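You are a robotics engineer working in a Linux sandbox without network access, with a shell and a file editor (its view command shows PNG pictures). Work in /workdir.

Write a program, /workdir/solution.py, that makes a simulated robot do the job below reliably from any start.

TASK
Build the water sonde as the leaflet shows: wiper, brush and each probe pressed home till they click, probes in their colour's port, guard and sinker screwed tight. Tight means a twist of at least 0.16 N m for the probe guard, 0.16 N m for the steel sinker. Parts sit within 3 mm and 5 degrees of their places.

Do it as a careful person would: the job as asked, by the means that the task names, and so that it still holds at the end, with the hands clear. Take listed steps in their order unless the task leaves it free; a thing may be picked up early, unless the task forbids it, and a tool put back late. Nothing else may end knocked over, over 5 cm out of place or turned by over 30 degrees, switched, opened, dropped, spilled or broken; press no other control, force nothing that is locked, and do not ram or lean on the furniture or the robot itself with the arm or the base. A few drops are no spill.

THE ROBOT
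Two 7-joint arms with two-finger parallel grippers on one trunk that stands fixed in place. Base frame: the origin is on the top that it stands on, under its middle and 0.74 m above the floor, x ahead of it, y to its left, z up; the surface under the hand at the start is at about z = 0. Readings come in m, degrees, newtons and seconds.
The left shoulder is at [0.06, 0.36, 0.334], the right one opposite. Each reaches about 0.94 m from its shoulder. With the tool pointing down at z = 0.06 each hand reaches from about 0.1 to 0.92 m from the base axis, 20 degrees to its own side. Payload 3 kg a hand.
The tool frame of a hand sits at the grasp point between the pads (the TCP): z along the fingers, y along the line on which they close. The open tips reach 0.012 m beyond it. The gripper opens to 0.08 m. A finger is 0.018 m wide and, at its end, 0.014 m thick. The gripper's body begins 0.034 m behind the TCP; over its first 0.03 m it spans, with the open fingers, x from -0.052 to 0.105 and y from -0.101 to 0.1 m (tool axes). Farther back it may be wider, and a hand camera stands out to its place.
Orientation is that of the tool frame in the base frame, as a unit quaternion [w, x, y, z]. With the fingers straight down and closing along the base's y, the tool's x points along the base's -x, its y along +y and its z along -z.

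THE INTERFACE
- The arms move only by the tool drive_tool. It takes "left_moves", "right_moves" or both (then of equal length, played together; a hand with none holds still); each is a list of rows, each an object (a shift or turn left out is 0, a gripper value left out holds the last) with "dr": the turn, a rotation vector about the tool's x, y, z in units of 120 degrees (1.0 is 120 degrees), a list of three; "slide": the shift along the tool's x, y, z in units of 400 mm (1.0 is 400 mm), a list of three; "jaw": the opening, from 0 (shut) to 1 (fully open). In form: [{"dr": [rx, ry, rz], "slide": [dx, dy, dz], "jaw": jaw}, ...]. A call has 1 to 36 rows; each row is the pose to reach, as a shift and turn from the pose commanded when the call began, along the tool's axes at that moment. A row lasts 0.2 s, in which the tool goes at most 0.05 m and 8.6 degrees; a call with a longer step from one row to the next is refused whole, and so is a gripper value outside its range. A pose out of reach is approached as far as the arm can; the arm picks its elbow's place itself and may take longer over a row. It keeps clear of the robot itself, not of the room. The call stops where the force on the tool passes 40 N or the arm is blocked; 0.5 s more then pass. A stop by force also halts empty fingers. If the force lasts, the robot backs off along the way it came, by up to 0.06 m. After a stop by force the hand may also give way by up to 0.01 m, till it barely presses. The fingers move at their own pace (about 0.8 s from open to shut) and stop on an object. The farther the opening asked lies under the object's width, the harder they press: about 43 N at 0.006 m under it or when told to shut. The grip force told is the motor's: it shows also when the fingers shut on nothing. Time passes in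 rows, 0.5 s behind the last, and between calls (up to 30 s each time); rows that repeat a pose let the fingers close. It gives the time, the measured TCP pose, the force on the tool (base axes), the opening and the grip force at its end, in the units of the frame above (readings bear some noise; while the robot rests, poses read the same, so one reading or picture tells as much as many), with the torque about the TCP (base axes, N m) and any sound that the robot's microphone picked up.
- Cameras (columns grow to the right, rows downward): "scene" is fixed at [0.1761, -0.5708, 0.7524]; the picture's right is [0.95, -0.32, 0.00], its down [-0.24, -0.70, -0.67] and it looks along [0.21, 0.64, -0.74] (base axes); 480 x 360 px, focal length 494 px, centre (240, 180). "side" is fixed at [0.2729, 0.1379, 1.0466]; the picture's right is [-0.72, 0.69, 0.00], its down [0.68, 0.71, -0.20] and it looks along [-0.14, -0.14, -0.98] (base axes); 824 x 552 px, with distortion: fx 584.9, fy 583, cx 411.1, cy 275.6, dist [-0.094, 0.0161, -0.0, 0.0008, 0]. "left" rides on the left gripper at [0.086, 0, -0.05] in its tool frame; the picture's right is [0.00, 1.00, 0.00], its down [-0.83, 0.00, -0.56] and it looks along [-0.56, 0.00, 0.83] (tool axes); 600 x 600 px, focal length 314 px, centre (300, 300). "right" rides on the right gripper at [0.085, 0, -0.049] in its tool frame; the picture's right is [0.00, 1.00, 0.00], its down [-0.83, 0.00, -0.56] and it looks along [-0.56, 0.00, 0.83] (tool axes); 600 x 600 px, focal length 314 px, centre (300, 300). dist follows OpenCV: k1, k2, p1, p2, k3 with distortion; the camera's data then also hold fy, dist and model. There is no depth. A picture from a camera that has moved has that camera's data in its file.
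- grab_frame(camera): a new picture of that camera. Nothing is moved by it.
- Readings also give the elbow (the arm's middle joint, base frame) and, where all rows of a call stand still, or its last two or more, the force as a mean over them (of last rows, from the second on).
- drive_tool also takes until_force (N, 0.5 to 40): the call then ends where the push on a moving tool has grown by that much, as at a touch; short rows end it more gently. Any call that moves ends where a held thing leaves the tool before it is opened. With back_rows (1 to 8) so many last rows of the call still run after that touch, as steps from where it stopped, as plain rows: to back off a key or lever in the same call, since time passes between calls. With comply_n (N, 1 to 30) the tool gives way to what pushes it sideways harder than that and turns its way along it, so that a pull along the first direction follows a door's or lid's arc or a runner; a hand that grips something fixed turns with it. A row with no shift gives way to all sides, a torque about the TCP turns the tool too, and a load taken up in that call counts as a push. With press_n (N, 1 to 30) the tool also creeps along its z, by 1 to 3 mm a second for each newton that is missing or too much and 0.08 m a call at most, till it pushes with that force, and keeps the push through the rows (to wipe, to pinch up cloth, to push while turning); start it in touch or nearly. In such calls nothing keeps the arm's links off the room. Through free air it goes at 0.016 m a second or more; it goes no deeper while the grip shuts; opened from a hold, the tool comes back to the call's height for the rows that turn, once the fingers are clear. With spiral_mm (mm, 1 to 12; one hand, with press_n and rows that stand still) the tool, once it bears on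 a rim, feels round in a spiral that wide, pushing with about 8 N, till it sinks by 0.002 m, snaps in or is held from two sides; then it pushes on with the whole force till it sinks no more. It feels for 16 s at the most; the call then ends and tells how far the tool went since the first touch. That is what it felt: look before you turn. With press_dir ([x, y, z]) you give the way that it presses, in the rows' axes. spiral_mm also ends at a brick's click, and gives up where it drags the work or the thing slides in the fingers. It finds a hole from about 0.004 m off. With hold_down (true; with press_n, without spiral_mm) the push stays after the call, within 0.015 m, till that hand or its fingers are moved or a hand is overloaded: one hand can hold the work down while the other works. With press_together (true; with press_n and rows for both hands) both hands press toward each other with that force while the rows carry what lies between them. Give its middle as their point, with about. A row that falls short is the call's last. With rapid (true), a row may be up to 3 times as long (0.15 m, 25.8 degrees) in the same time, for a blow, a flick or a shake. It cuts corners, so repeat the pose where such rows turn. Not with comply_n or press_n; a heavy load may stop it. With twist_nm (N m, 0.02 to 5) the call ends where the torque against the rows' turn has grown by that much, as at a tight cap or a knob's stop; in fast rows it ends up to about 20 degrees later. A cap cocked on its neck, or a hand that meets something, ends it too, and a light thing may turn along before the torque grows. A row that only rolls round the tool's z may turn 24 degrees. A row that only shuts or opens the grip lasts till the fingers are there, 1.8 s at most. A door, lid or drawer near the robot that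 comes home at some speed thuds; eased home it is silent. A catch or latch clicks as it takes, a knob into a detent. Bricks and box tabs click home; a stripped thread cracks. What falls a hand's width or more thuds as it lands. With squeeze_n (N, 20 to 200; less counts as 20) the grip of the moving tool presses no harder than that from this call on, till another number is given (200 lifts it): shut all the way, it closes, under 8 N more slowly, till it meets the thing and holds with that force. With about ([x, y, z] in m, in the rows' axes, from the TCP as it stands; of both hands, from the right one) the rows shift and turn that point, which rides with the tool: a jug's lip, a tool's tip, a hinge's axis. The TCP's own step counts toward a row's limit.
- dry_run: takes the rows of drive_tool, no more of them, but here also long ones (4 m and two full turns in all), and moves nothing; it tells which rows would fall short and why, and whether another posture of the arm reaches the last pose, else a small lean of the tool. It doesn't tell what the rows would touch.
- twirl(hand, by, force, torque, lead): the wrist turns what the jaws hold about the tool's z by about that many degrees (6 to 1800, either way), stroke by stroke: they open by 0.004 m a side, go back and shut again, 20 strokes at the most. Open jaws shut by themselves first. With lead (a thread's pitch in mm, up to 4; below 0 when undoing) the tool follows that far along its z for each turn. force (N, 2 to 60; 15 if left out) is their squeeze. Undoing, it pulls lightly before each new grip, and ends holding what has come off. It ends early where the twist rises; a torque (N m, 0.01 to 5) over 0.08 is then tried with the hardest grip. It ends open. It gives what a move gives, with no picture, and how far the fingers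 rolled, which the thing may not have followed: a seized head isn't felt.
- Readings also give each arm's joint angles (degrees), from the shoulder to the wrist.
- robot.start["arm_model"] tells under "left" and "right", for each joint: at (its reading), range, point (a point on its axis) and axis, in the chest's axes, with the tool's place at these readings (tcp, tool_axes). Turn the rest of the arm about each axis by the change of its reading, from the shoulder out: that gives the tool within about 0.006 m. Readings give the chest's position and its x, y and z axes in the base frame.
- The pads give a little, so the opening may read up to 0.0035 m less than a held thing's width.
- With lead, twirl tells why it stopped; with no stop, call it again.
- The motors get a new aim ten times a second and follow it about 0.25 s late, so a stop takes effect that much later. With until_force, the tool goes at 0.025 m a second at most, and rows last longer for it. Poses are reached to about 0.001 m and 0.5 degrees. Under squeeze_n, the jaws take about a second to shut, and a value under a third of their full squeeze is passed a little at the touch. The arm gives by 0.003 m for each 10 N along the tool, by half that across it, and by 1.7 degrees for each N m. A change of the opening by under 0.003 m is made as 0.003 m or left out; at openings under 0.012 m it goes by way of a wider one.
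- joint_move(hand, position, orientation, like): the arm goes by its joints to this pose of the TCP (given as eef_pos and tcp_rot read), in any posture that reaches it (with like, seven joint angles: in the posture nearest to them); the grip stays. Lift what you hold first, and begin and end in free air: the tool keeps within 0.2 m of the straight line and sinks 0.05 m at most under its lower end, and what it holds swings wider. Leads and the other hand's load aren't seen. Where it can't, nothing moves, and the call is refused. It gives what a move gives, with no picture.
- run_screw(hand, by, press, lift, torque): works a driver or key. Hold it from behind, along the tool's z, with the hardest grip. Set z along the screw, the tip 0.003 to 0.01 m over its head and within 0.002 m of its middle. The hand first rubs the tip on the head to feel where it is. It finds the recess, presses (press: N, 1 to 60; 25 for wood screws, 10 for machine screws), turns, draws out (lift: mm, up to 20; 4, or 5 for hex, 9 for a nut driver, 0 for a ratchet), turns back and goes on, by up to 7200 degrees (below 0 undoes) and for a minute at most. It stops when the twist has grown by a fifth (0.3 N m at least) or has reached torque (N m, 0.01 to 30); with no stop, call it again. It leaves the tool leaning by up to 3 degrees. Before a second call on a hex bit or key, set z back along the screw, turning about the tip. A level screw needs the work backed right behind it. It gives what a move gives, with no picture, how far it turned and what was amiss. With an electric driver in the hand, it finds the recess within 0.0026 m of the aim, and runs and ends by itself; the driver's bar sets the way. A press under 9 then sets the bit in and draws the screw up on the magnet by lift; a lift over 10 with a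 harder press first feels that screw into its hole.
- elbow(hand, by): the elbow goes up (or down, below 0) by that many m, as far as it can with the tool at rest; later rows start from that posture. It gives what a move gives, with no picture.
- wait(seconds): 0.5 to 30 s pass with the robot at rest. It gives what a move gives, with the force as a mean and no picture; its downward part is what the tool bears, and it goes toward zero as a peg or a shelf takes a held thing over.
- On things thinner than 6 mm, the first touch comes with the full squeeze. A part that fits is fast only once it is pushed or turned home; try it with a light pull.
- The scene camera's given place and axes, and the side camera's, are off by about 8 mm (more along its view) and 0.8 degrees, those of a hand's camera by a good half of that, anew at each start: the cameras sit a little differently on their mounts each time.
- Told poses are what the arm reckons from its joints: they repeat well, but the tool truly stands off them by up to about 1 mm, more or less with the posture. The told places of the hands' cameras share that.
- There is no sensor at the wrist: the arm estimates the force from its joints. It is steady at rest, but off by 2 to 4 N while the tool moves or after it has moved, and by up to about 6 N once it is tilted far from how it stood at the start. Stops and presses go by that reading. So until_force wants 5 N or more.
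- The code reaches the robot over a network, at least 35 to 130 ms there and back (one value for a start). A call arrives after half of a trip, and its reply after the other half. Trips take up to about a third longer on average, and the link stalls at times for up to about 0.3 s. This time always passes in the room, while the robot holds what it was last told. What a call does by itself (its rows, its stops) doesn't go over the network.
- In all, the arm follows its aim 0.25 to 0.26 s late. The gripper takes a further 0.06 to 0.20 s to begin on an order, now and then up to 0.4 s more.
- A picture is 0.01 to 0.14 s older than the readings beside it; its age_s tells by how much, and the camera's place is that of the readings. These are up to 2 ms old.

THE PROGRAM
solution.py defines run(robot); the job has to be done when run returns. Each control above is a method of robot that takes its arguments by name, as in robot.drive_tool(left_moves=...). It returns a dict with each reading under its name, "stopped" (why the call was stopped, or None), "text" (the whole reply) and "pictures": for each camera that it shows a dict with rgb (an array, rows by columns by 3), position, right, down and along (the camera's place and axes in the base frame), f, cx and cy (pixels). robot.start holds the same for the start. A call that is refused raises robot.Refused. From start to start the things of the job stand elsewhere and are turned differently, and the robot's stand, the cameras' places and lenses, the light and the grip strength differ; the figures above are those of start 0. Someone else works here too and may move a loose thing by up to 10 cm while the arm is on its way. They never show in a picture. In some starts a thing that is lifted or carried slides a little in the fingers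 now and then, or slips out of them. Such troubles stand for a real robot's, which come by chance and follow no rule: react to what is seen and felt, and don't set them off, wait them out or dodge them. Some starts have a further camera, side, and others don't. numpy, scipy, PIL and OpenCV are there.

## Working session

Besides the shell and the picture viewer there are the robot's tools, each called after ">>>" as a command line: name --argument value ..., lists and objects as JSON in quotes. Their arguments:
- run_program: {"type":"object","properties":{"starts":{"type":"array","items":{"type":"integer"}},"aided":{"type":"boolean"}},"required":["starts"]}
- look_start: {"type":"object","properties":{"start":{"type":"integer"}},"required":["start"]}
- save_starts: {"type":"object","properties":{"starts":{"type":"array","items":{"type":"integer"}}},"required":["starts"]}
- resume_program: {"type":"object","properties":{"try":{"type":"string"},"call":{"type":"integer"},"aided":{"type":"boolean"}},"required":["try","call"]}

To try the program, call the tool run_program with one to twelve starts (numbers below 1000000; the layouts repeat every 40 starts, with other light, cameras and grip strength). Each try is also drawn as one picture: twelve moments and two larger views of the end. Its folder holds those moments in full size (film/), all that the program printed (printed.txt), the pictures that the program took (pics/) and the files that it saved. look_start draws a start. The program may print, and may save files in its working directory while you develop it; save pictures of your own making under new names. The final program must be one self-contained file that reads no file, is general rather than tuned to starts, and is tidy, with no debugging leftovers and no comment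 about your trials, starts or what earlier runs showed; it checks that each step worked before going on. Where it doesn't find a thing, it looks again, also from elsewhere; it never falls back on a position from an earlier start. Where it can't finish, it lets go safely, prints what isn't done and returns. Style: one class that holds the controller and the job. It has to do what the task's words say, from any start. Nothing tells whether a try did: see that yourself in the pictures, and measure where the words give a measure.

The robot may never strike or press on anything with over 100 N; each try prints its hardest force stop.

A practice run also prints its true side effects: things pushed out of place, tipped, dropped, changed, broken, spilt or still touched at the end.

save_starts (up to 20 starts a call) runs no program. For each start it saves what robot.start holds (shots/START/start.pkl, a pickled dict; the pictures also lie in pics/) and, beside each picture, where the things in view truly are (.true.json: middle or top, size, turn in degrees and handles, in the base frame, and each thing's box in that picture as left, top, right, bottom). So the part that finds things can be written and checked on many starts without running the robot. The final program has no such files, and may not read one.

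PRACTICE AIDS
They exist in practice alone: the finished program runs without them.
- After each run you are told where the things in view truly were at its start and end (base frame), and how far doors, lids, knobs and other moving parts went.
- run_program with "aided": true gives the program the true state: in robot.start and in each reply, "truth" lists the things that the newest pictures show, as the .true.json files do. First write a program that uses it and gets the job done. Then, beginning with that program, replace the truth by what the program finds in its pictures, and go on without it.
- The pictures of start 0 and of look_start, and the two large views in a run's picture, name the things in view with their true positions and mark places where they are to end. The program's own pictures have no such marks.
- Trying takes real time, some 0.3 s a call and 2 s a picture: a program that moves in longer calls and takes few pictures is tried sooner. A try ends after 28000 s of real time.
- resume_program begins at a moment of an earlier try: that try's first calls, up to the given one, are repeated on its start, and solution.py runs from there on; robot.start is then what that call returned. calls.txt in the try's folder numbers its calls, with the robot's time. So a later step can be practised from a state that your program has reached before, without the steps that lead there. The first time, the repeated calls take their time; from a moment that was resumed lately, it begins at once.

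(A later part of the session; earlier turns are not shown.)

```bash
cd /workdir; cat src/see.py
```

```text
    # ---------------------------------------------------------------- seeing

    def look(self):
        """Takes a picture with the working hand's camera."""
        picture = self.robot.grab_frame(camera=self.hand)["pictures"][self.hand]
        return self.make_view(picture, self.hand, self.tool(), self.read("finger_gap"))

    @staticmethod
    def told_camera(picture):
        pose = shift(*picture["position"])
        axes = np.column_stack([picture["right"], picture["down"], picture["along"]])
        pose[:3, :3] = Rotation.from_matrix(axes).as_matrix()
        return pose

    def make_view(self, picture, hand, tool, gap):
        """A picture without colour cast, with the fingers masked and the table's brightness mapped."""
        view = Record(hand=hand, tool=tool, f=picture["f"], centre=np.array([picture["cx"], picture["cy"]]) - 0.5,
                      cues={})
        rgb = cv2.GaussianBlur(picture["rgb"].astype(np.float32), (0, 0), 0.7) + 2
        hidden = np.zeros(rgb.shape[:2], np.uint8)
        palm = np.array([(x, y, -0.0325) for x in (-0.032, 0.032) for y in (-0.101, 0.101)])
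        for points in self.fingers(gap) + [palm]:
            outline = self.project(view, place(view.tool, points))
            cv2.fillConvexPoly(hidden, cv2.convexHull(outline.round().astype(np.int32)), 1)
        margin = 5 if hand in self.seats else 25
        view.clear = cv2.dilate(hidden, np.ones((margin, margin), np.uint8)) == 0

        grey = rgb.mean(axis=2)
        plain = view.clear & (np.abs(grey - cv2.blur(grey, (9, 9))) < 0.04 * grey)
        plain &= (grey > 0.6 * np.median(grey[plain])) & (rgb.max(axis=2) < 250)
        cast = self.casts.setdefault(hand, np.median(rgb[plain] / grey[plain, None], axis=0))
        view.rgb = rgb / cast
        view.grey = view.rgb.mean(axis=2)
        share = plain.astype(np.float32)
        view.light = ((cv2.blur(share * view.grey, (151, 151)) + 0.02 * np.median(view.grey[plain]))
                      / (cv2.blur(share, (151, 151)) + 0.02))
        return view

    def camera(self, view):
        """The camera's pose is reckoned from the tool's, so that the arm's own errors cancel when it reaches."""
        return view.tool @ self.mounts[view.hand] @ self.corrections[view.hand]

    def project(self, view, points):
        local = place(inv(self.camera(view)), points)
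        return local[..., :2] / np.maximum(local[..., 2:], 0.005) * view.f + view.centre

    @staticmethod
    def sample(image, pixels):
        return cv2.remap(image, pixels.astype(np.float32), None, cv2.INTER_LINEAR)

    @staticmethod
    def cue(view, name):
        """Where the view shows a colour: 1 for yes, -1 for no and 0 behind the fingers.
        The cue 'edges' is the gradient of the log brightness instead."""
        if name not in view.cues:
            red, green, blue = cv2.split(view.rgb)
            if name == "edges":
                level = cv2.GaussianBlur(np.log(view.grey + 0.1 * view.light), (0, 0), 0.8)
                view.cues[name] = np.dstack(np.gradient(level)[::-1]) * view.clear[..., None]
                return view.cues[name]
            if name == "dark":
                value = (0.45 - view.grey / view.light) / 0.12
            elif name == "cream":
                warmth = cv2.blur((red - blue) / (red + blue), (3, 3))
                value = np.minimum((warmth - 0.022) / 0.012, (view.grey / view.light - 0.6) / 0.1)
                value = cv2.morphologyEx(value, cv2.MORPH_CLOSE, np.ones((5, 5), np.uint8))
            else:
                hue, saturation = HUES[name]
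                chroma = (red - (green + blue) / 2 + 0.866j * (green - blue)) * np.exp(-1j * np.radians(hue))
                strength = (chroma.real - 2 * np.abs(chroma.imag)).astype(np.float32)
                peak = cv2.dilate(strength, np.ones((5, 5), np.uint8))
                value = 4 * strength / np.maximum(peak, saturation * view.grey + 0.06 * view.light) - 2
            view.cues[name] = (np.clip(value, -1, 1) * view.clear).astype(np.float32)
        return view.cues[name]

    def outlines(self, view, model, pose, above=-1.0):
        """The pieces of a model that reach above a height, as (weight, polygon in the picture), from far to near.
        A flat piece is a face, which shows from its own end only."""
        height = place(inv(pose), self.camera(view)[:3, 3])[Z]
        drawn = [p for p in model.pieces
                 if p.weight is not None and (p.top > p.bottom or (height > p.top) == (p.top > 0))]
        drawn.sort(key=lambda p: -abs(height - (p.bottom + p.top) / 2))
        corners = place(pose, np.reshape([p.corners for p in drawn], (len(drawn), 48, 3)))
        return [(p.weight, cv2.convexHull(pixels)[:, 0]) for p, pixels, top in
                zip(drawn, self.project(view, corners).astype(np.float32), corners[..., Z].max(axis=1)) if top > above]

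    def edge_fit(self, view, outline):
        """How well the view's edges run along an outline, from -1 to 1."""
        loop = np.vstack([outline, outline[:1]])
        along = np.r_[0, np.cumsum(norm(np.diff(loop, axis=0), axis=1))]
        stops = np.linspace(0, along[-1], 48, endpoint=False)
        points = np.column_stack([np.interp(stops, along, side) for side in loop.T])
        tangent = np.roll(points, -1, axis=0) - np.roll(points, 1, axis=0)
        tangent /= norm(tangent, axis=1, keepdims=True) + 1e-9
        slope = self.sample(self.cue(view, "edges"), points[None])[0]
        across = np.abs(slope[:, 0] * tangent[:, 1] - slope[:, 1] * tangent[:, 0])
        lengthwise = np.abs((slope * tangent).sum(axis=1))
        return np.mean((across - lengthwise) / (across + lengthwise + 0.03))

    def edge_matcher(self, view, model):
        """A function that rates how well the view's edges run along the model's outline at a pose."""
        return lambda pose: np.mean([self.edge_fit(view, outline)
                                     for weight, outline in self.outlines(view, model, pose) if weight > 0])

    @staticmethod
    def cue_of(name, pose):
        """What a thing is known by. The wiper stands in the dark rack, but may lie on the light top."""
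        return "dark" if name == "wiper" and pose[Z, Z] < 0.9 else MODELS[name].cue

    def area_matcher(self, view, name, pose, reach):
        """A function that rates how well the model covers its colour at poses within reach of this one.
        A dark thing is also rated by the sharpness of its silhouette, which its shadow lacks."""
        model, eye, middle = MODELS[name], self.camera(view)[:3, 3], self.middle(name, pose)
        pixels = np.vstack([outline for _, outline in self.outlines(view, model, pose)]).clip(-100, 700)
        band = 2 + 0.08 * np.ptp(pixels, axis=0).min()
        border = band + reach * view.f / norm(middle - eye)
        corner = pixels.min(axis=0) - border
        extent = pixels.max(axis=0) + border - corner
        scale = min(4, 220 / extent.max())
        size = tuple(int(side) + 1 for side in extent * scale)

        def polygon(outline):
            return np.round((outline - corner) * scale * 16).astype(np.int32)

        def cut_out(cue):
            window = cv2.warpAffine(self.cue(view, cue), np.c_[scale * np.eye(2), -scale * corner], size)
            for other, where in self.things.items():
                if other != name and norm((self.middle(other) - eye)[:2]) < norm((middle - eye)[:2]):
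                    for _, outline in self.outlines(view, MODELS[other], where, middle[Z] + 0.002):
                        cv2.fillConvexPoly(window, polygon(outline), 0, shift=4)
            return window

        colour, outflow = cut_out(self.cue_of(name, pose)), None
        shown = np.maximum(colour, 0)
        if self.cue_of(name, pose) == "dark":
            slopes = cut_out("edges")
            slopes /= norm(slopes, axis=2, keepdims=True) + 0.06
            outflow = np.gradient(slopes[..., 0], axis=1) + np.gradient(slopes[..., 1], axis=0)

        def match(trial):
            canvas = np.zeros(colour.shape, np.float32)
            polygons = [(weight, polygon(outline)) for weight, outline in self.outlines(view, model, trial)]
            cv2.polylines(canvas, [points for _, points in polygons], True, -1, int(2 * band * scale) + 1, shift=4)
            for weight, points in polygons:
                cv2.fillConvexPoly(canvas, points, weight, shift=4)
            inside, outside = np.maximum(canvas, 0), np.maximum(-canvas, 0)
            inside, outside = inside / (inside.sum() + 1), outside / (outside.sum() + 1)
            area = min(np.vdot(inside - outside, colour) / 2, 4 * np.vdot(inside, shown))
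            if outflow is None:
                return area
            girth = cv2.arcLength(cv2.convexHull(np.vstack([points for _, points in polygons])), True) / 16
            return 0.3 * area + 0.7 * outflow[canvas >= 0.1].sum() / girth

        return match

    def rater(self, name, pose, views, reach):
        """A function that rates from 0 to 1 how well poses near this one fit the views that show it."""
        model, matchers, shown = MODELS[name], [], 0
        corners = place(pose, [p.corners for p in model.pieces if p.weight and p.weight > 0])
        for view in views:
            share = self.sample(view.clear.astype(np.float32), self.project(view, corners)).mean()
            if share > 0.1:
                shown += share
                matchers.append(self.edge_matcher(view, model) if self.cue_of(name, pose) == "edges"
                                else self.area_matcher(view, name, pose, reach))
        return lambda trial: sum(match(trial) for match in matchers) / max(shown, min(len(views), 1.5))

    def middle(self, name, pose=None):
        return place(self.things[name] if pose is None else pose, (0, 0, MODELS[name].pieces[-1].top / 2))

    def rate(self, name, pose, views):
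        return self.rater(name, pose, views, 0)(pose)

    def fit(self, name, pose, views, reach, pivot=None, freedoms=None, stiffness=0.0):
        """Refines a pose against the views and returns (rating, pose). The pose moves by the listed
        freedoms (three shifts, three turns) of the pivot frame; by default it slides on the table."""
        model = MODELS[name]
        corners = corners_of(model.pieces)
        if pivot is None:
            pivot = shift(*place(pose, corners).mean(axis=0))
            freedoms = [0, 1] if abs(pose[Z, Z]) > 0.99 and not model.symmetry else [0, 1, 5]
        units = np.where(np.array(freedoms) < 3, 1, 2 / np.ptp(corners, axis=0).max())
        rate, local = self.rater(name, pose, views, 2 * reach), inv(pivot) @ pose

        def moved(values):
            vector = np.zeros(6)
            vector[freedoms] = values * units
            return pivot @ motion(vector) @ local

        def loss(values):
            return stiffness * (values @ values) - rate(moved(values))

        count = len(freedoms)
        steps = np.linspace(-reach, reach, 9 if model.cue == "edges" else 3)
        values = min((np.r_[a, b, np.zeros(count - 2)] for a in steps for b in steps), key=loss)
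        for size in (steps[1] - steps[0]) * np.array([0.5, 0.15]):
            simplex = values + np.vstack([np.zeros(count), size * np.eye(count)])
            result = minimize(loss, values, method="Nelder-Mead", options=dict(
                initial_simplex=simplex, xatol=size / 20, fatol=1, maxfev=50 * count))
            values = result.x
        return -result.fun, moved(values)

    @staticmethod
    def grid(centre, radius, step, height):
        offsets = np.arange(-radius, radius + step / 2, step)
        x, y = np.meshgrid(centre[X] + offsets, centre[Y] + offsets)
        return np.dstack([x, y, np.full_like(x, height)])

    @staticmethod
    def peaks(evidence, points, spacing, count):
        """The grid points of the highest local maxima."""
        kernel = np.ones((2 * int(spacing) + 3,) * 2, np.uint8)
        tops = (evidence >= cv2.dilate(evidence, kernel)) & (evidence > np.median(evidence) + 1e-3)
        return points[tops][np.argsort(-evidence[tops])[:count]]

    def roundness(self, view, points, radius):
        """How well the view shows a circle round each point of a level grid; the radius is in grid steps."""
        level = self.sample(np.log(view.grey + 0.1 * view.light), self.project(view, points))
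        slope, total = np.nan_to_num(np.dstack(np.gradient(level)[::-1])), 0
        for angle in np.radians(np.arange(0, 360, 20)):
            ray = np.array([np.cos(angle), np.sin(angle)], np.float32)
            across, lengthwise = np.abs(slope @ ray), np.abs(slope @ (ray[::-1] * np.float32([-1, 1])))
            total += cv2.warpAffine((across - lengthwise) / (across + lengthwise + 0.03),
                                    np.c_[np.eye(2), -ray * radius], level.shape)
        return total

    def seeds(self, name, rest, views, centre, radius):
        """The centre, and places near it where the views agree that such a thing might lie."""
        cue, pieces = self.cue_of(name, rest), [p for p in MODELS[name].pieces if p.weight and p.weight > 0]
        corners = place(rest, corners_of(pieces))
        size, circular = np.sort(np.ptp(corners, axis=0))[1], cue == "edges" and abs(rest[Z, Z]) > 0.9
        step, height = (0.0015, corners[:, Z].max()) if circular else (max(0.002, size / 20), corners[:, Z].mean())
        points = self.grid(centre, radius, step, height)
        if corners[:, Z].max() < 0.02:
            points[..., Z] += self.ground(points.reshape(-1, 3)).reshape(points.shape[:2])
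        if circular:
            face = pieces[-1 if rest[Z, Z] > 0 else 0]
            evidence = sum(self.roundness(view, points, face.radius / step) for view in views)
        else:
            maps = [self.cue(view, cue) for view in views]
            if cue == "edges":
                maps = [np.tanh(20 * norm(slopes, axis=2)) for slopes in maps]
            evidence = np.mean([np.maximum(self.sample(image, self.project(view, points)), 0)
                                for view, image in zip(views, maps)], axis=0) ** 2
        evidence[norm(points[..., :2] - centre[:2], axis=2) > radius] = 0
        evidence[evidence > 0] *= self.is_free(name, points[evidence > 0])
        if not circular:
            evidence = cv2.GaussianBlur(evidence, (0, 0), size / step / 3)
        seeds = [*self.peaks(evidence, points, size / step / 2, 6), points[len(points) // 2, len(points) // 2]]
        return [shift(*seed - (0, 0, height)) for seed in seeds]

    def ground(self, points):
        """The height of the top, the rack or the sonde under each point."""
        return np.max([level * (self.distance(points * (1, 1, 0) + (0, 0, level - 0.001), PARTS, ()) <= 0)
                       for level in (PLATE, RACK_TOP, COLLAR, HEAD)], axis=0)

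    def is_free(self, name, points, hollow=()):
        """Which points are where a thing of this name can be: not inside another, and among the robot's
        grey parts only if it has a colour."""
        behind = -0.1 if MODELS[name].cue in HUES else 0.03
        return (self.distance(points, (name, "rack", *hollow)) > 0) & (points[:, X] > behind) | name.endswith("ring")

    def plausible(self, name, pose):
        """From 1 for a pose in the open down to 0 for one that is sunk into the top or other things.
        The easel is open at its sides."""
        corners = place(pose, corners_of(MODELS[name].pieces))
        core = 0.8 * corners + 0.2 * corners.mean(axis=0)
        return np.mean(self.is_free(name, core, ["easel"]) & (core[:, Z] > -0.001)) ** 4

    def ends(self, name, pose, views):
        """For a lying thing, the best place along its axis as it is, and the best one end for end."""
        length = MODELS[name].pieces[-1].top
        rate = self.rater(name, pose, views, length / 2)
        return [max((pose @ shift(z=along) @ way for along in np.linspace(-0.35, 0.35, 29) * length), key=rate)
                for way in (UPRIGHT, shift(z=length) @ turn(X, 180))]

    def find(self, name, views, centre, radius, rests=None):
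        """The best (rating, pose) for a thing that rests within radius of the centre."""
        model, found = MODELS[name], [(0.0, None)]
        size = np.sort(np.ptp(corners_of(model.pieces), axis=0))
        reach = min(size[1] / 3, 0.012)
        for rest in rests or model.rests:
            yaws = range(0, model.symmetry if abs(rest[Z, Z]) > 0.99 else 360, 20) or [0]
            count = 3 if size[1] > 0.05 else 7 if self.cue_of(name, rest) == "edges" and len(yaws) > 1 else 1
            steps = (np.arange(count) - count // 2) * size[1] / (2 * count - 1)
            guesses = []
            for seed in self.seeds(name, rest, views, np.asarray(centre), radius):
                rate = self.rater(name, seed @ rest, views, size[2] / 2)
                for yaw in yaws:
                    poses = [shift(x, y) @ seed @ turn(Z, yaw) @ rest for x in steps for y in steps]
                    guesses.append(max(((rate(pose), pose) for pose in poses), key=first))
            fits = [self.fit(name, guess, views, reach) for _, guess in sorted(guesses, key=first)[-5:]]
            if fits and abs(rest[Z, Z]) < 0.9:
                ends = self.ends(name, max(fits, key=first)[1], views)
                fits += [self.fit(name, guess, views, reach / 3) for guess in ends]
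            found += [(rating * self.plausible(name, pose), pose) for rating, pose in fits]
        return max(found, key=first)

    def marks(self, name, pose, views):
        """How well the views show what tells a part's ends apart: bristles, a hole, or its small pieces."""
        if name == "brush":
            return 0.15 * np.mean([self.sample(np.maximum(self.cue(view, "dark"), self.cue(view, "orange").clip(max=0)),
                                               self.project(view, place(pose, [BRISTLES]))) for view in views])
        if name == "sinker":
            hole = place(pose, self.grid((0, 0), 0.004, 0.002, 0))
            return 0.3 * sum(self.sample(self.cue(view, "dark"), self.project(view, hole)).max() for view in views
                             if place(inv(pose), self.camera(view)[:3, 3])[Z] < -0.05) / len(views)
        return np.mean([self.edge_fit(view, outline) for view in views
                        for weight, outline in self.outlines(view, PARTS[name], pose) if weight < 0.1])

    def rod_ends(self, name, view, pose):
        """For the two ends of a held rod's sleeve: the height, and how far along the pose's x it shows, or None."""
        image = -1.7 * np.log(view.grey / view.light + 0.05) if name == "wiper" else self.cue(view, PARTS[name].cue)
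        shifts, steps = np.arange(-0.014, 0.014, 0.00025), np.linspace(-0.002, 0.002, 8)
        front = np.sign(place(inv(pose), self.camera(view)[:3, 3])[X])
        for inward, (height, radius) in zip((1, -1), SLEEVES[name]):
            points = np.stack(np.broadcast_arrays(shifts[:, None] + front * radius, 0, height + steps), axis=-1)
            contrast = self.sample(image, self.project(view, place(pose, points))) @ np.sign(inward * steps) / 8
            yield height, shifts[contrast.argmax()] if contrast.max() > 0.6 else None

    def cage_roll(self, pose, views):
        """The angle about the guard's axis at which its first bar lies: there the six bars look darkest."""
        bars = np.array([place(frame, BAR) for frame in pose @ turn(Z, np.arange(360))])
        brightness = sum(self.sample(view.grey / view.light, self.project(view, bars)).mean(axis=1) for view in views)
        return brightness.reshape(6, 60).sum(axis=0).argmin()

    def find_fallen(self, name, views, guess):
        """The best (rating, pose) for a part near a guessed pose that may lie or lean in any way.
        A pose that the fingers or the part's seat have not borne out before is less likely."""
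        model = PARTS[name]
        half = shift(z=model.pieces[-1].top / 2)

        def refit(pose, reach):
            rating, pose = self.fit(name, pose, views, reach, pose @ half, list(range(6 if model.symmetry else 5)))
            corners = place(pose, corners_of(model.pieces))
            supported = min(corners[:, Z].min(), self.distance(corners, (name,)).min()) < 0.006
            return rating * self.plausible(name, pose) * supported, pose

        rested = [self.find(name, views, self.middle(name, guess), 0.04, [rest]) for rest in model.rests]
        rested = [fit for fit in rested + [self.fit(name, guess, views, 0.005)] if fit[0] > 0]
        if not rested:
            return 0.0, None
        best = max((refit(pose, 0.01) for _, pose in rested), key=first)[1]
        leaning = [refit(pose, 0.003) for pose in self.ends(name, best, views)]
        fits = [(rating + 0.04, pose) for rating, pose in rested] + leaning
        scores = [rating + self.marks(name, pose, views) - 0.12 * sum(
            old[:3, Z] @ pose[:3, Z] > 0.7 and apart(old, pose)[0] < radius for old, radius in self.refused)
            for rating, pose in fits]
        return fits[np.argmax(scores)]
```

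```bash
cd /workdir; sed -n 1,350p src/job.py
```

```text
    # ---------------------------------------------------------------- finding the things

    def look_from(self, tool):
        self.travel(tool, FULL_OPENING)
        return self.look()

    def look_over(self, point, aside, height=0.33):
        """A picture of a place from a little to its side, with a calibrated hand that gets there easily."""
        span = {hand: norm(point[:2] - SHOULDERS[hand][:2]) for hand in self.seats}
        self.use(min(span, key=lambda hand: abs(span[hand] - 0.4) - 0.25 * (hand == self.hand)))
        way = point[:2] - SHOULDERS[self.hand][:2]
        yaw = bearing(way)
        spot = place(shift(*SHOULDERS[self.hand][:2]) @ turn(Z, yaw), (np.clip(norm(way), 0.33, 0.62), aside, height))
        spot[X] = max(spot[X], 0.22)
        ahead = (point - spot)[:2] @ way / norm(way)
        return self.look_from(pointing(spot, yaw, np.clip(bearing((height, ahead)), -20, 20) - 10))

    def look_closely(self, name, point):
        """Pictures of a place from up to three sides, from near by and where little is in the way."""
        options, views, size = [], [], MODELS[name].pieces[-1].top
        distances = np.array([0.12, 0.19, 0.26]) + size
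        for hand, yaw, distance in itertools.product(self.seats, range(0, 360, 20), distances):
            tool = pointing(point, yaw) @ shift(*-place(self.mounts[hand], (0, 0, distance)))
            blocked = self.distance(np.linspace(point, place(tool, self.mounts[hand][:3, 3]), 20)[1:], (name,)) < 0.005
            cost = self.effort(hand, tool, FULL_OPENING, None) + 15 * distance + 4 * blocked.any()
            options.append(Record(cost=cost, hand=hand, yaw=yaw, tool=tool))
        while len(views) < 3 and options:
            best = min(options, key=lambda option: option.cost + 2 * (option.hand != self.hand))
            if best.cost > WORST:
                break
            options = [option for option in options if abs(wrap(option.yaw - best.yaw)) > 70]
            with suppress(RuntimeError):
                self.use(best.hand)
                views.append(self.look_from(best.tool))
        return views

    def find_rings(self, views):
        """The five port rings by colour, from the view that shows them best; None if none shows them."""
        step, best, rings = 0.0015, 0.3, None
        radii = step * np.hypot(*np.mgrid[-22:23, -22:23])
        circle = np.uint8(np.abs(radii - PORT_CIRCLE) < 0.003)
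        zones = [(radii > inner) & (radii < outer) for inner, outer in ((0.005, 0.008), (-1, 0.003), (0.01, 0.013))]
        ring = sum(weight * zone / zone.sum() for weight, zone in zip((0.5, -0.2, -0.3), zones))
        for view in views:
            points = self.grid(view.tool[:3, 3], 0.34, step, HEAD)
            pixels = self.project(view, points)
            layers = [cv2.filter2D(self.sample(self.cue(view, colour), pixels), -1, ring) for colour in COLOURS]
            evidence = np.min([cv2.dilate(layer, circle) for layer in layers], axis=0)
            if evidence.max() > best:
                best = evidence.max()
                near = norm(points - points[evidence == best][0], axis=2) < PORT_CIRCLE + 0.005
                rings = {colour: points[near][layer[near].argmax()] for colour, layer in zip(COLOURS, layers)}
        return rings

    def calibrate(self, rings):
        """Looks at the rings from all round, then solves for the camera's mount and the sonde's pose."""
        hand, centre = self.hand, np.mean(list(rings.values()), axis=0)
        angles = {colour: bearing(centre - ring) for colour, ring in rings.items()}
        yaw = np.degrees(np.angle(np.exp(5j * np.radians(list(angles.values()))).sum())) / 5
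        ports = {colour: turn(Z, 72 * round((angle - yaw) / 72)) @ shift(-PORT_CIRCLE)
                 for colour, angle in angles.items()}
        values, sightings = np.r_[np.zeros(6), centre[:2], np.radians(yaw)], []

        def adopt(values):
            self.corrections[hand] = motion(values[:6])
            self.things["sonde"] = motion([*values[6:8], 0, 0, 0, values[8]])
            return {colour: place(self.things["sonde"] @ port, (0, 0, HEAD)) for colour, port in ports.items()}

        def errors(values):
            rings = adopt(values)
            misses = [self.project(view, rings[colour]) - pixel for view, colour, pixel in sightings]
            return np.r_[np.ravel(misses), values[:3] / 0.012, values[3:6] / 0.025]

        for count, (roll, height, aside) in enumerate(2 * CALIBRATION, 1):
            rings, heading = adopt(values), bearing(centre - SHOULDERS[hand]) - roll * MIRROR[hand][6]
            view = self.look_from(pointing((*values[6:8], height), heading) @ shift(aside, aside))
            for colour, ring in rings.items():
                rating, pose = self.find(f"{colour} ring", [view], ring, 0.05)
                if rating > 0.5:
                    sightings.append((view, colour, self.project(view, pose[:3, 3])))
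            values = least_squares(errors, values, x_scale=0.001, loss="soft_l1").x
            if count >= len(CALIBRATION) and len(sightings) >= 20 and np.median(np.abs(errors(values))) < 1.5:
                self.seats[hand], self.ports = self.things["sonde"], ports
                return

    def find_leaflet(self, views):
        """Notes the leaflet's easel, which the arms must keep away from."""
        poses = [shift(x, y) @ self.things["sonde"] @ MODELS["leaflet"].rests[0]
                 for x in np.arange(0.08, 0.3, 0.04) for y in np.arange(-0.25, 0.26, 0.05)]
        pose = max(poses, key=lambda pose: self.rate("leaflet", pose, views))
        for _ in range(2):
            rating, pose = self.fit("leaflet", pose, views, 0.03)
        if rating > 0.2:
            self.things["leaflet"] = pose
            self.things["easel"] = pose @ inv(MODELS["leaflet"].rests[0]) @ shift(0.195)

    def find_rack(self, views, centre, radius):
        """Finds the probes that stand in the rack by their colours, and the wiper in the remaining cell."""
        names = [name for name in PARTS if name.endswith("probe") and name not in self.built + self.waiting]
        rating, anchor = self.find(names[-1], views, centre, radius, PARTS[names[-1]].rests[:1])
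        if rating < SEEN:
            return
        racks = [shift(*anchor[:2, 3]) @ turn(Z, yaw) @ shift(*-cell[:2])
                 for cell in RACK_CELLS[:3] for yaw in range(0, 360, 3)]
        sleeves = np.array([place(rack, RACK_CELLS) for rack in racks]).reshape(-1, 1, 3)
        sleeves = sleeves + np.linspace((0, 0, 0.03), (0, 0, 0.06), 5)
        evidence = np.stack([sum(self.sample(self.cue(view, PARTS[name].cue), self.project(view, sleeves)).sum(axis=1)
                                 for view in views).reshape(len(racks), -1) for name in names], axis=1)
        best = np.argmax([table[linear_sum_assignment(-table)].sum() for table in evidence])
        rack, cells = racks[best], list(linear_sum_assignment(-evidence[best])[1])
        found = {}
        for name, cell in zip(names, cells):
            rating, pose = self.fit(name, shift(*place(rack, RACK_CELLS[cell])), views, 0.004)
            if rating > 1.5 * SEEN:
                self.note(name, pose)
                found[cell] = complex(*pose[:2, 3])
        if len(found) > 2:
            seen, ideal = np.array(list(found.values())), RACK_CELLS[list(found)] @ (1, 1j, 0)
            yaw = np.angle(np.vdot(ideal - ideal.mean(), seen - seen.mean()))
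            middle = np.mean(seen - ideal * np.exp(1j * yaw))
            self.things["rack"] = motion([middle.real, middle.imag, 0, 0, 0, yaw])
        if len(found) == len(COLOURS) and "wiper" not in self.built:
            pose = shift(*place(self.things["rack"], np.delete(RACK_CELLS, cells, axis=0)[0]))
            if self.rate("wiper", pose, views) > SEEN:
                self.note("wiper", pose)

    def note(self, name, pose):
        self.things[name] = pose
        self.lost.discard(name)

    def recognise(self, name, views, centre, radius, least=SEEN):
        """Notes a part if the views show it within radius of the centre, lying in a way that is expected."""
        if name in RACKED:
            self.find_rack(views, centre, radius + 0.1)
            if name not in self.lost:
                least = self.rate(name, self.things[name], views) + 0.05
        rests = PARTS[name].rests[1:] if name in RACKED else self.rests[name]
        rating, pose = self.find(name, views, centre, radius, rests)
        if rating > least:
            self.note(name, pose)

    def survey(self):
        """Finds the sonde, calibrates each hand that reaches it, and finds everything round it.
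        The bench beyond the rack belongs to another job, and is kept out of."""
        views, rings, hands = [], None, list(SHOULDERS)
        for ahead, hand in itertools.product((0.27, 0.36), SHOULDERS):
            if hand in hands and hand not in self.seats:
                self.use(hand)
                own = [self.look_from(pointing((ahead, y, 0.43), 0, -10)) for y in SURVEY[hand]]
                rings = self.find_rings(own) or rings
                if rings:
                    hands = [side for side in SHOULDERS if norm(rings["red"] - SHOULDERS[side]) < 0.73]
                if rings and hand in hands:
                    self.calibrate(rings)
                views += own if hand in self.seats else []
        if not self.seats:
            raise RuntimeError("the sonde is not found")
        self.things["sonde"] = np.array([*self.seats.values()][-1])
        centre = self.things["sonde"][:3, 3]
        self.things["next job"] = shift(*centre)
        self.lost = set(PARTS)
        self.find_leaflet(views)
        self.find_rack(views, centre, WORKSPACE)
        for name in DELIVERED:
            self.recognise(name, views, centre, WORKSPACE)

    def examine(self, name):
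        """Looks from near by at a part that may have fallen, and takes it as lost if that does not bear it out."""
        views = self.look_closely(name, self.middle(name))
        rating, pose = self.find_fallen(name, views, self.things[name]) if views else (0, None)
        self.lost.add(name)
        if rating > (2.5 if PARTS[name].cue in HUES else 1.5) * SEEN:
            self.note(name, pose)

    def locate(self, name):
        """Looks for a part where it was last, then in ever wider circles."""
        self.lost.add(name)
        sonde = self.things["sonde"][:3, 3]
        known = self.things.get(name)
        last = sonde if known is None else self.middle(name)
        places = [last, last] + [sonde + (x, y, 0) for x, y in ((0, -0.2), (0, 0.2), (-0.12, 0), (0.12, -0.3))]
        for count, point in enumerate(places):
            views = [self.look_over(point, aside, 0.43 if count else 0.33) for aside in (-0.09, 0.09)]
            fallen = len(self.rests[name]) > 1
            self.recognise(name, views, point, 0.3 if count else 0.13, SEEN if fallen else 2 * SEEN)
            if name not in self.lost and (fallen or name in RACKED and self.things[name][Z, Z] < 0.9):
                self.examine(name)
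            if name not in self.lost:
                self.cage_grips = self.grips_on_cage(views) if name == "guard" else []
                for other in set(self.things) & set(PARTS) - {name, *self.built, *RACKED}:
                    if norm(self.middle(other) - self.middle(name)) < 0.25:
                        self.recognise(other, views, self.middle(other), 0.12, 2 * SEEN)
                return
            self.rests[name] = PARTS[name].rests
            if known is not None:
                self.things[name] = known
        raise RuntimeError("it is not found")

    # ---------------------------------------------------------------- planning

    def home(self, name, hand):
        """The pose of a part once it is built in, as this hand reckons it."""
        port = self.ports.get(PARTS[name].cue, turn(Z, 90))
        return self.seats[hand] @ port @ shift(z=PARTS[name].home)

    def effort(self, hand, tool, gap, name, swung=()):
        """The cost of having the hand at this pose: its strain, failures there, and its nearness to other things,
        also of points that it swings about. The fingertips may skim what is under them. The lying guard rolls
        at a touch, so it gets a wider berth."""
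        points = place(tool, np.vstack([PALM] + self.fingers(gap)))
        if points[:, Z].min() < SKIM / 2:
            return np.inf
        points[points[:, Z] < RACK_TOP + 0.005, Z] += 0.003
        room = self.distance(points, (name,), KEEP_OUT[hand]).min()
        if name != "guard" and "guard" in self.things and self.things["guard"][Z, Z] < 0.9:
            cage = [(self.things["guard"], PARTS["guard"].pieces)]
            room = min(room, self.distance_to(cage, np.vstack([points, *swung])).min() - 0.005)
        if room < 0.001:
            return np.inf
        failures = sum(who == hand and max(np.divide(apart(tool, pose), (0.03, 40))) < 1 for who, pose in self.failures)
        brushes = sum(self.distance(corners, (name,)).min() < 0.002 for corners in swung)
        return self.posture(hand, tool)[0] + min(0.012 / room, 6) + 3 * failures + 5 * brushes

    def grips_on_cage(self, views):
        """Rough grips on the guard as it lies: on its bars, and on its rim if that faces up."""
        pose = self.things["guard"]
        if pose[Z, Z] > 0.9:
            return []
        return [grip(height, 0.0125, (angle, angle + 180), 3, 0.038 * turn(Z, angle)[:2, X], rough=True)
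                for angle in range(self.cage_roll(pose, views), 360, 60)
                for height in (0.04, 0.072)] + RIM_GRIPS * int(pose[Z, Z] < -0.5)

    def lift(self, points):
        """How far the fingers must stay above a grip to skim the top, or the sonde's plate or the rack under them."""
        lowest = points[:, Z].min() - SKIM
        for level in (RACK_TOP, PLATE):
            below = points[points[:, Z] < level + SKIM] * (1, 1, 0) + (0, 0, level)
            if 0 < level - lowest < 0.009 and self.distance(below, PARTS, ()).min() < 0.003:
                return level - lowest
        return np.clip(-lowest, 0, 0.009)

    def grasps(self, name, pose, goal, rough):
        """Ways to take a part from above and turn it to the goal's attitude, cheapest first,
        each with the tool's pose in the part's frame before the fingers shut (approach) and after (pose)."""
        model, found = PARTS[name], []
        may_skew = abs(pose[Z, X if name in RACKED else Z]) > 0.9
        holds = [hold for hold in model.grips + self.cage_grips * (name == "guard")
                 if (rough or not hold.rough) and (may_skew or not hold.skew)]
        for hold, tilt in itertools.product(holds, TILTS):
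            fingers, in_cage = np.vstack(self.fingers(hold.opening)), name == "guard" and hold.rough
            outside = PALM if in_cage else np.vstack([PALM, fingers])
            pivot = shift(*place(pose, hold.point))
            swung = pivot @ turn(Z, hold.skew) @ inv(pivot) @ pose
            for spin in set(np.mod(hold.spins, 360)):
                tool = swung @ shift(*hold.point) @ turn(Z, spin) @ turn(Y, 180 - tilt)
                askew = abs(tool[Z, Y])
                if slant(tool) < 57 and askew < 0.6:
                    tool = shift(z=self.lift(place(tool, fingers))) @ tool
                    approach, local = inv(pose) @ tool, inv(swung if abs(hold.skew) < 90 else pose) @ tool
                    final = slant(self.rolled(name, goal, local) @ local)
                    room = self.distance_to([(UPRIGHT, model.pieces)], place(approach, outside)).min()
                    if final < 100 and room > 0.001:
                        found.append(Record(approach=approach, pose=local, tilt=tilt, grip=hold,
                                            cost=hold.cost + final / 12 + 5 * askew))
        return sorted(found, key=lambda grasp: grasp.cost)

    @staticmethod
    def rolled(name, pose, grasp):
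        """A part's pose rolled about its axis, as its symmetry allows, so that the tool points down the most."""
        poses = pose @ turn(Z, np.arange(0, 360, PARTS[name].symmetry or 5))
        return poses[(poses @ grasp)[:, Z, Z].argmin()]

    def best_goal(self, name, hand, grasp, goals):
        """The easiest of some (cost, pose) goals for this grasp, turned as the part's symmetry allows. Where the hand
        would be too low, a part that is only set down may be let go a little early."""
        model, options, fingers = PARTS[name], [], np.vstack(self.fingers(grasp.grip.width + 0.008))
        for cost, goal in goals:
            spins = range(0, 360, 30 if len(goals) > 1 else model.symmetry or 9)
            poses = goal @ turn(Z, np.array(spins)) if goal[Z, Z] > 0.9 else [self.rolled(name, goal, grasp.pose)]
            for tool in np.array(poses) @ grasp.pose:
                if place(tool, np.vstack([PALM, fingers]))[:, Z].min() < SKIM:
                    tool = min(tool @ turn(Y, 12), tool @ turn(Y, -12), key=slant)
                    tool = shift(z=np.clip(SKIM - place(tool, np.vstack([PALM, fingers]))[:, Z].min(), 0, 0.01)) @ tool
                effort = self.effort(hand, tool, grasp.grip.width + 0.006, name)
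                options.append((cost + effort, tool @ inv(grasp.pose)))
        return min(options, key=first)

    def plan(self, name, goals=None):
        """The easiest hand and grasp to take a part to one of the goals, or else home; None if all are bad."""
        pose, best, goal_costs = self.things[name], Record(cost=WORST + self.setbacks, grasp=None), {}
        if not goals and pose[Z, Z] < 0.9 and name not in RACKED:
            return None
        corners = corners_of(PARTS[name].pieces)
        grasps = self.grasps(name, pose, goals[0][1] if goals else UPRIGHT, rough=bool(goals))
        for grasp, hand in itertools.product(grasps, self.seats):
            if not goals and name == "guard" and grasp.tilt:
                continue
            cost, kind = grasp.cost + 0.7 * (hand != self.hand), (hand, id(grasp.grip), grasp.tilt)
            if cost + goal_costs.get(kind, 0) < best.cost:
                swung = [place(pose @ grasp.approach @ inv(grasp.pose), corners)] if grasp.grip.skew else []
                cost += self.effort(hand, pose @ grasp.approach, grasp.grip.opening, name, swung)
                if cost < best.cost and kind not in goal_costs:
                    goal_costs[kind] = self.best_goal(name, hand, grasp, goals or [(0, self.home(name, hand))])[0]
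                if cost + goal_costs.get(kind, 0) < best.cost:
                    best = Record(cost=cost + goal_costs[kind], hand=hand, grasp=grasp, goals=goals)
        return best if best.grasp else None

    def free_spots(self, name, hemmed):
        """Bare places on the top near the sonde that a hand reaches well, away from the rack and any hemmed-in part."""
        sonde = self.things["sonde"][:3, 3]
        points = self.grid(sonde, 0.26, 0.02, 0.02)
        room = self.distance(points.reshape(-1, 3), (name,)).reshape(points.shape[:2])
        span = np.min([np.abs(norm(points[..., :2] - SHOULDERS[hand][:2], axis=2) - 0.44)
                       for hand in self.seats], axis=0)
        rack = self.things.get("rack", shift(y=1))[:3, 3] - sonde
        usable = (room > 0.065) & ((points - sonde) @ rack < 0.5 * rack @ rack) & (points[..., X] > 0.18)
        if hemmed:
            usable &= norm(points - self.middle(hemmed), axis=2) > 0.2
        merit = np.float32(usable * (1 + np.minimum(room, 0.15) - np.maximum(span, 0.1) - span / 10))
        return [shift(*spot[:2]) for spot in self.peaks(merit, points, 1, 4)]

    def plan_aside(self, name, hemmed=None):
        """A plan to stand a part on a free spot or, failing that, to lay it where it is then easy to take."""
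        spots, (upright, side, *_) = self.free_spots(name, hemmed), PARTS[name].rests
        plan = spots and name not in RACKED and self.plan(name, [(0, spot @ upright) for spot in spots])
        if plan and plan.cost < EASY + 3:
            return plan
        grasps = self.grasps(name, side, upright, rough=name == "brush")[:16]
        goals = [(min(grasp.cost + self.effort(hand, pose @ grasp.approach, grasp.grip.opening, name)
                      for grasp in grasps for hand in self.seats), pose)
                 for pose in (spot @ turn(Z, yaw) @ side for spot in spots for yaw in range(0, 360, 45))]
        goals = [(cost - min(map(first, goals)), pose) for cost, pose in goals if cost < WORST]
        laid = goals and self.plan(name, goals)
        return laid if laid and not (plan and plan.cost < laid.cost + 4) else plan

    # ---------------------------------------------------------------- handling the parts

    def pick(self, name, plan):
        """Looks at the part from above, takes it and lifts it. Until that has worked, the grasp counts as failed.
        From the first touch until it is set down, the part may come to lie in any way."""
        grasp, pose, hover = plan.grasp, self.things[name], HOVER * (3 if name == "guard" else 1)
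        self.use(plan.hand)
        self.failures.append((self.hand, pose @ grasp.approach))
        self.lost.add(name)
        for _ in range(3):
            self.travel(shift(z=hover) @ pose @ grasp.approach, grasp.grip.opening, hover)
            rating, seen = self.fit(name, pose, [self.look()], 0.005, stiffness=3000)
            error, pose = apart(pose @ grasp.approach, seen @ grasp.approach)[0], seen
            if rating < SEEN or error > 0.015:
```

```bash
cd /workdir; sed -n 351,700p src/job.py
```

```text
                if len(self.failures) > 1:
                    self.rests[name] = PARTS[name].rests
                raise RuntimeError("it is not where it was")
            if error < 0.003:
                break
        self.things[name], self.rests[name] = pose, PARTS[name].rests
        tool = pose @ grasp.approach
        if hover > HOVER:
            self.follow([shift(z=HOVER) @ tool])
        along_fingers = (0, 0, 1) - tool[Z, Y] * tool[:3, Y]
        met = any(self.reach(shift(*back * along_fingers) @ tool, 8) for back in (0.03, 0))
        if met and apart(self.tool(), tool)[0] > 0.004:
            raise RuntimeError("the hand met something on its way down")
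        self.set_jaws(0)
        if not self.holds(grasp.grip):
            self.refused += [(pose, 0.015)] * (name not in RACKED)
            raise RuntimeError("the fingers missed it")
        self.failures.pop()
        offset = inv(self.tool()) @ self.things.pop(name) @ grasp.approach @ inv(grasp.pose)
        offset = shift(y=-place(offset, grasp.grip.point)[Y]) @ offset
        self.held = Record(name=name, pose=inv(offset), grip=grasp.grip, origin=pose, goals=plan.goals)
        self.follow([shift(z=0.02) @ self.tool()], [shift(z=HOVER) @ self.tool()])

    def load(self):
        """The pose of the held part."""
        return self.tool() @ inv(self.held.pose)

    def let_go(self):
        """Opens the fingers a little round the held part and notes where it is."""
        self.note(self.held.name, self.load())
        width, self.held = self.held.grip.width, None
        self.set_jaws(width + 0.008)

    def check_hold(self):
        """Looks at the held part, and takes note if it has clearly slid in the fingers."""
        name, view = self.held.name, self.look()
        expected, freedoms = view.tool @ inv(self.held.pose), [1, 2, 5] if PARTS[name].symmetry else [1, 2]
        rating, pose = self.fit(name, expected, [view], 0.003, view.tool, freedoms, 1000)
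        if rating > max(SEEN, self.rate(name, expected, [view]) + 0.05):
            self.held.pose = inv(pose) @ view.tool

    def put_down(self):
        """Sets the held part down at one of its goals, or else where it was taken, and draws the hand off it.
        Each spot is tried once."""
        name, goals = self.held.name, self.held.goals or []
        cost, goal = self.best_goal(name, self.hand, self.held, [*goals, (WORST, self.held.origin)])
        if not np.isfinite(cost):
            raise RuntimeError("there is no place to put it down")
        spot = self.middle(name, goal)
        self.held.goals = [other for other in goals if norm(self.middle(name, other[1]) - spot) > 0.03]
        self.travel(shift(z=HOVER) @ goal @ self.held.pose, depth=HOVER)
        for _ in range(3):
            if self.load()[Z, 3] > goal[Z, 3] + 0.006:
                self.lower(self.tool()[Z, 3], 6)
        self.press(2, 3)
        self.let_go()
        self.lost.add(name)
        self.rests[name] = [min(PARTS[name].rests, key=lambda rest: abs(rest[Z, Z] - goal[Z, Z]))]
        back = self.tool() @ shift(z=-0.045)
        self.follow([back], [shift(z=HOVER) @ back])

    def move_aside(self, name, hemmed=None):
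        """Moves a part to a free spot if there is a way to, and tells whether there was."""
        self.locate(name)
        plan = self.plan_aside(name, hemmed)
        if plan:
            self.pick(name, plan)
            self.put_down()
        return bool(plan)

    def make_room(self, name):
        """Moves the nearest loose part away from one that no hand gets at."""
        self.lost.add(name)
        spans = {other: norm(self.middle(other) - self.middle(name)) for other in DELIVERED
                 if other in self.things and other not in (name, *self.built)}
        if not any(self.move_aside(other, name) for other in sorted(spans, key=spans.get) if spans[other] < 0.19):
            raise RuntimeError("there is no way to take it")

    def guard_would_hem_in(self, name):
        """Whether a part will be hard to take once the guard is on the sonde."""
        things = self.things
        self.things = dict(things, guard=self.home("guard", self.hand))
        plan = self.plan(name) or self.plan_aside(name)
        self.things = things
        return not plan or plan.cost > EASY + 3

    def fetch(self, name):
        """Takes a part so that it can be built in, first standing it up or moving it to a better place."""
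        for moves in range(6):
            for other in DELIVERED:
                if other in self.lost and other != name:
                    with suppress(RuntimeError):
                        self.locate(other)
            if name == "guard" and not moves and "sinker" not in self.lost and self.guard_would_hem_in("sinker"):
                self.move_aside("sinker")
            if name in self.lost or name not in RACKED:
                self.locate(name)
            plan = self.plan(name)
            in_rack = name in RACKED and self.things[name][Z, Z] > 0.9
            aside = None if plan and (in_rack or plan.cost < EASY + 4 * moves) else self.plan_aside(name)
            if plan and not (aside and aside.cost + 3 < plan.cost):
                return self.pick(name, plan)
            if aside:
                self.pick(name, aside)
                self.put_down()
            else:
                self.make_room(name)
        raise RuntimeError("it does not come to lie well")

    def height_over_home(self):
        return self.load()[Z, 3] - PARTS[self.held.name].home

    def offer(self):
        """Carries the held part over its seat and lowers it until it touches."""
        name = self.held.name
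        cost, goal = self.best_goal(name, self.hand, self.held, [(0, self.home(name, self.hand))])
        if cost > WORST + self.setbacks:
            raise RuntimeError("its seat cannot be reached with this grasp")
        top = max([HEAD] + [PARTS[other].home + PARTS[other].pieces[-1].top for other in self.built]) - goal[Z, 3]
        self.travel(shift(z=top + 0.025) @ goal @ self.held.pose, depth=top + 0.025)
        if name not in RACKED:
            self.check_hold()
        self.clicked = False
        if self.held.origin[Z, Z] < 0.9:
            self.refused.append((self.held.origin, np.inf))
        for height in sorted({top + 0.008, PARTS[name].entry + 0.008, -0.004}, reverse=True):
            if self.height_over_home() > height + 0.004 and self.reach(shift(z=height) @ goal @ self.held.pose):
                return

    def push_harder(self):
        """Takes the sideways load off a part that is pressed in its seat, and pushes on in small steps."""
        for _ in range(6):
            force = self.read("force")
            if self.clicked or self.drive([self.change_to(shift(*0.00015 * force[:2], -0.001) @ self.tool())]):
                return

    def sinks_in(self):
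        """Whether the offered part is in its seat, or goes in under a light push."""
        rim = PARTS[self.held.name].entry - 0.003
        if self.height_over_home() > rim:
            self.press(12, 4)
        return self.height_over_home() < rim or self.clicked

    def check_rod(self):
        """Looks how a held rod has slid or turned between the pads; its height must be known."""
        name, view = self.held.name, self.look()
        upright = shift(*(view.tool @ inv(self.held.pose))[:3, 3]) @ turn(Z, bearing(view.tool[:2, Y]) - 90)
        (low, low_shift), (high, high_shift) = self.rod_ends(name, view, upright)
        if low_shift is not None:
            if high_shift is None:
                high, high_shift = self.held.grip.point[Z], 0
            lean = turn(Y, bearing((high - low, high_shift - low_shift)))
            self.held.pose = inv(upright @ shift(low_shift, 0, low) @ lean @ shift(z=-low)) @ view.tool

    def tap(self, tool):
        """Lifts the held part, moves it over to this pose and lowers it until it touches."""
        self.rise(tool[Z, 3] + 0.003)
        self.follow([tool])
        self.lower(0.025)

    def feel_for_seat(self):
        """Learns how a part sits in the fingers, from a touch on its seat's rim and from a look at it.
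        Then taps round until it sinks in."""
        name, entry, touched = self.held.name, PARTS[self.held.name].entry, self.tool()
        self.tap(shift(z=0.012) @ touched @ shift(y=0.0025))
        rim = self.height_over_home() + max(touched[Z, 3] - self.tool()[Z, 3], 0)
        self.held.pose = inv(shift(z=entry - rim) @ self.load()) @ self.tool()
        if name in RACKED:
            self.rise(self.tool()[Z, 3] + 0.08)
            self.check_rod()
        foot = self.home(name, self.hand)[:3, 3] + (0, 0, entry)
        aim = shift(*foot) @ turn(Z, bearing(self.tool()[:2, Y]) - 90)
        start = shift(*foot) @ turn(Z, bearing(self.load()[:2, X])) @ self.held.pose
        for along, across in TAPS:
            self.tap(aim @ shift(along, across, 0.005) @ inv(aim) @ start)
            if self.sinks_in():
                return
        raise RuntimeError("it did not find its seat")

    def click_home(self):
        """Presses the offered part into its seat until it clicks."""
        for attempt in range(2):
            if attempt or not self.sinks_in():
                self.feel_for_seat()
            self.press(30, 8)
            self.push_harder()
            self.press(2, 6)
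            if self.clicked and self.height_over_home() < 0.008:
                return
        raise RuntimeError("it did not click home")

    def straighten(self, name, grasp):
        """Takes up the play of the wiper's shaft, so that the brush sits square over the sonde's middle."""
        for _ in range(4):
            rating, seen = self.fit(name, self.things[name], [self.look()], 0.004)
            goal = self.home(name, self.hand)
            goal = min(goal, goal @ turn(Z, 180), key=lambda pose: apart(pose, seen)[1])
            self.things[name] = seen
            if rating < SEEN or max(np.divide(apart(seen, goal), (0.001, 2))) < 1:
                return
            self.set_jaws(grasp.grip.opening)
            if not any(self.reach(shift(z=height) @ seen @ grasp.pose) for height in (0.02, 0.001)):
                self.set_jaws(0)
                self.reach(shift(z=0.001) @ goal @ grasp.pose)
                self.set_jaws(grasp.grip.opening)
            self.rise(self.tool()[Z, 3] + HOVER)

    def start_thread(self):
        """Feels for the thread until the offered part holds on to it under a light pull."""
        for attempt in range(4):
            if attempt:
                self.lower(self.height_over_home() + 0.002)
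                self.press(10, 4, spiral_mm=4)
            self.press(2, 3)
            if self.lower(-0.006, 8):
                return self.press(2, 4)
        raise RuntimeError("it did not find its thread")

    def wind_back(self, opening):
        self.set_jaws(opening)
        self.roll((STROKE[self.hand][0] - self.read("joint angles")[6]) * MIRROR[self.hand][6])

    def take_for_stroke(self, name, turned):
        """Winds the open hand back and grips the part on its thread. Returns the roll that is left."""
        model, hold = PARTS[name], PARTS[name].grips[0]
        self.wind_back(hold.opening)
        point = place(self.home(name, self.hand), hold.point + (0, 0, model.lead * max(THREAD_TURNS - turned / 360, 0)))
        self.follow([pointing(point, bearing(self.tool()[:2, Y]) - 90)])
        self.set_jaws(0)
        if not self.holds(hold):
            self.lost.add(name)
            raise RuntimeError("it is not on its thread")
        return abs(STROKE[self.hand][1] - self.read("joint angles")[6])

    def twist(self):
        """Turns on by the proof angle in small steps, and returns the mean of the twists read on the way."""
        readings = []
        for _ in range(10):
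            self.roll(PROOF_ANGLE / 10)
            readings.append(self.read("wrist_torque")[Z])
        return np.mean(readings)

    def screw_tight(self, name):
        """Turns the part down its thread until the twist, over what the open hand reads, is above the one asked for.
        The pads slip before the thread can come to harm."""
        model, hold = PARTS[name], PARTS[name].grips[0]
        point = place(self.home(name, self.hand), hold.point + (0, 0, THREAD_TURNS * model.lead))
        if self.tool()[Z, Z] > -0.999 or norm(self.tool()[:3, 3] - point) > 0.01:
            self.rise(self.tool()[Z, 3] + HOVER)
            self.travel(pointing(point + (0, 0, HOVER), bearing(point - SHOULDERS[self.hand])), FULL_OPENING, HOVER)
            self.lower(HOVER, 8)
        self.wind_back(hold.opening)
        idle, turned, left = self.twist(), 0.0, 0.0
        for _ in range(20):
            if left < PROOF_ANGLE:
                left = self.take_for_stroke(name, turned)
            free = min(left, 360 * THREAD_TURNS - turned)
            went, stopped = self.roll(free, model.lead) if free > 10 else (0, True)
            if stopped and left - went >= PROOF_ANGLE:
                went += PROOF_ANGLE
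                if self.twist() - idle > 1.4 * TIGHT:
                    return self.set_jaws(hold.opening)
            turned, left = turned + went, left - went
        raise RuntimeError("it does not get tight")

    def recover(self):
        """Frees the hand after a trouble and lifts it clear."""
        if self.held and not self.holds(self.held.grip):
            name = self.held.name
            self.let_go()
            self.lost.add(name)
        elif not self.held and self.read("grasp_force") > 5:
            self.set_jaws(self.read("finger_gap") + 0.012)
        self.rise(min(self.tool()[Z, 3] + 0.1, HIGH))
        if self.held:
            self.put_down()

    def must_wait(self, name):
        """Whether this is a probe that has fallen. The order of the probes is free, so those that still stand
        in its way go first."""
        if name not in RACKED[1:-1] or RACKED[-1] in self.built or name not in self.lost:
            return False
        self.locate(name)
        return self.things[name][Z, Z] < 0.9

    def build_in(self, name):
        """One step of the leaflet, begun again from where things are if something goes wrong."""
        seated, trouble, self.failures, self.refused = False, None, [], []
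        for attempt in range(ATTEMPTS):
            self.setbacks = attempt
            if self.bumps > 2:
                break
            try:
                if trouble:
                    self.recover()
                    if self.must_wait(name):
                        return self.waiting.append(name)
                if not seated or name in self.lost:
                    self.fetch(name)
                    self.offer()
                    self.start_thread() if PARTS[name].lead else self.click_home()
                    seated = self.held
                    self.let_go()
                if PARTS[name].lead:
                    self.screw_tight(name)
                self.things[name][:3, 3] = self.home(name, self.hand)[:3, 3]
                self.rise(self.tool()[Z, 3] + HOVER)
                if PARTS[name].symmetry:
                    self.straighten(name, seated)
                return self.built.append(name)
            except self.troubles as error:
                trouble = f"{name}: {error}"
                print("Trouble with the", trouble)
        raise RuntimeError(trouble)

    def withdraw(self):
        """Sets down what is still held, on a free spot or else straight below, and takes the hand away."""
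        with suppress(*self.troubles):
            if self.held:
                self.recover()
        with suppress(*self.troubles):
            if self.held:
                for _ in range(4):
                    self.lower(0.14, 6)
                self.let_go()
        with suppress(*self.troubles):
            self.rise(HIGH)

    def work(self):
        try:
            self.survey()
            for name in PARTS:
                self.build_in(name)
                while self.waiting and name == RACKED[-1]:
                    self.lost.add(self.waiting[-1])
                    self.build_in(self.waiting.pop())
            print("The sonde is built.")
        except self.troubles as error:
            print(f"Stopped ({error}). Not built in:", ", ".join(name for name in PARTS if name not in self.built))
        self.withdraw()


def run(robot):
    SondeBuilder(robot).work()
```

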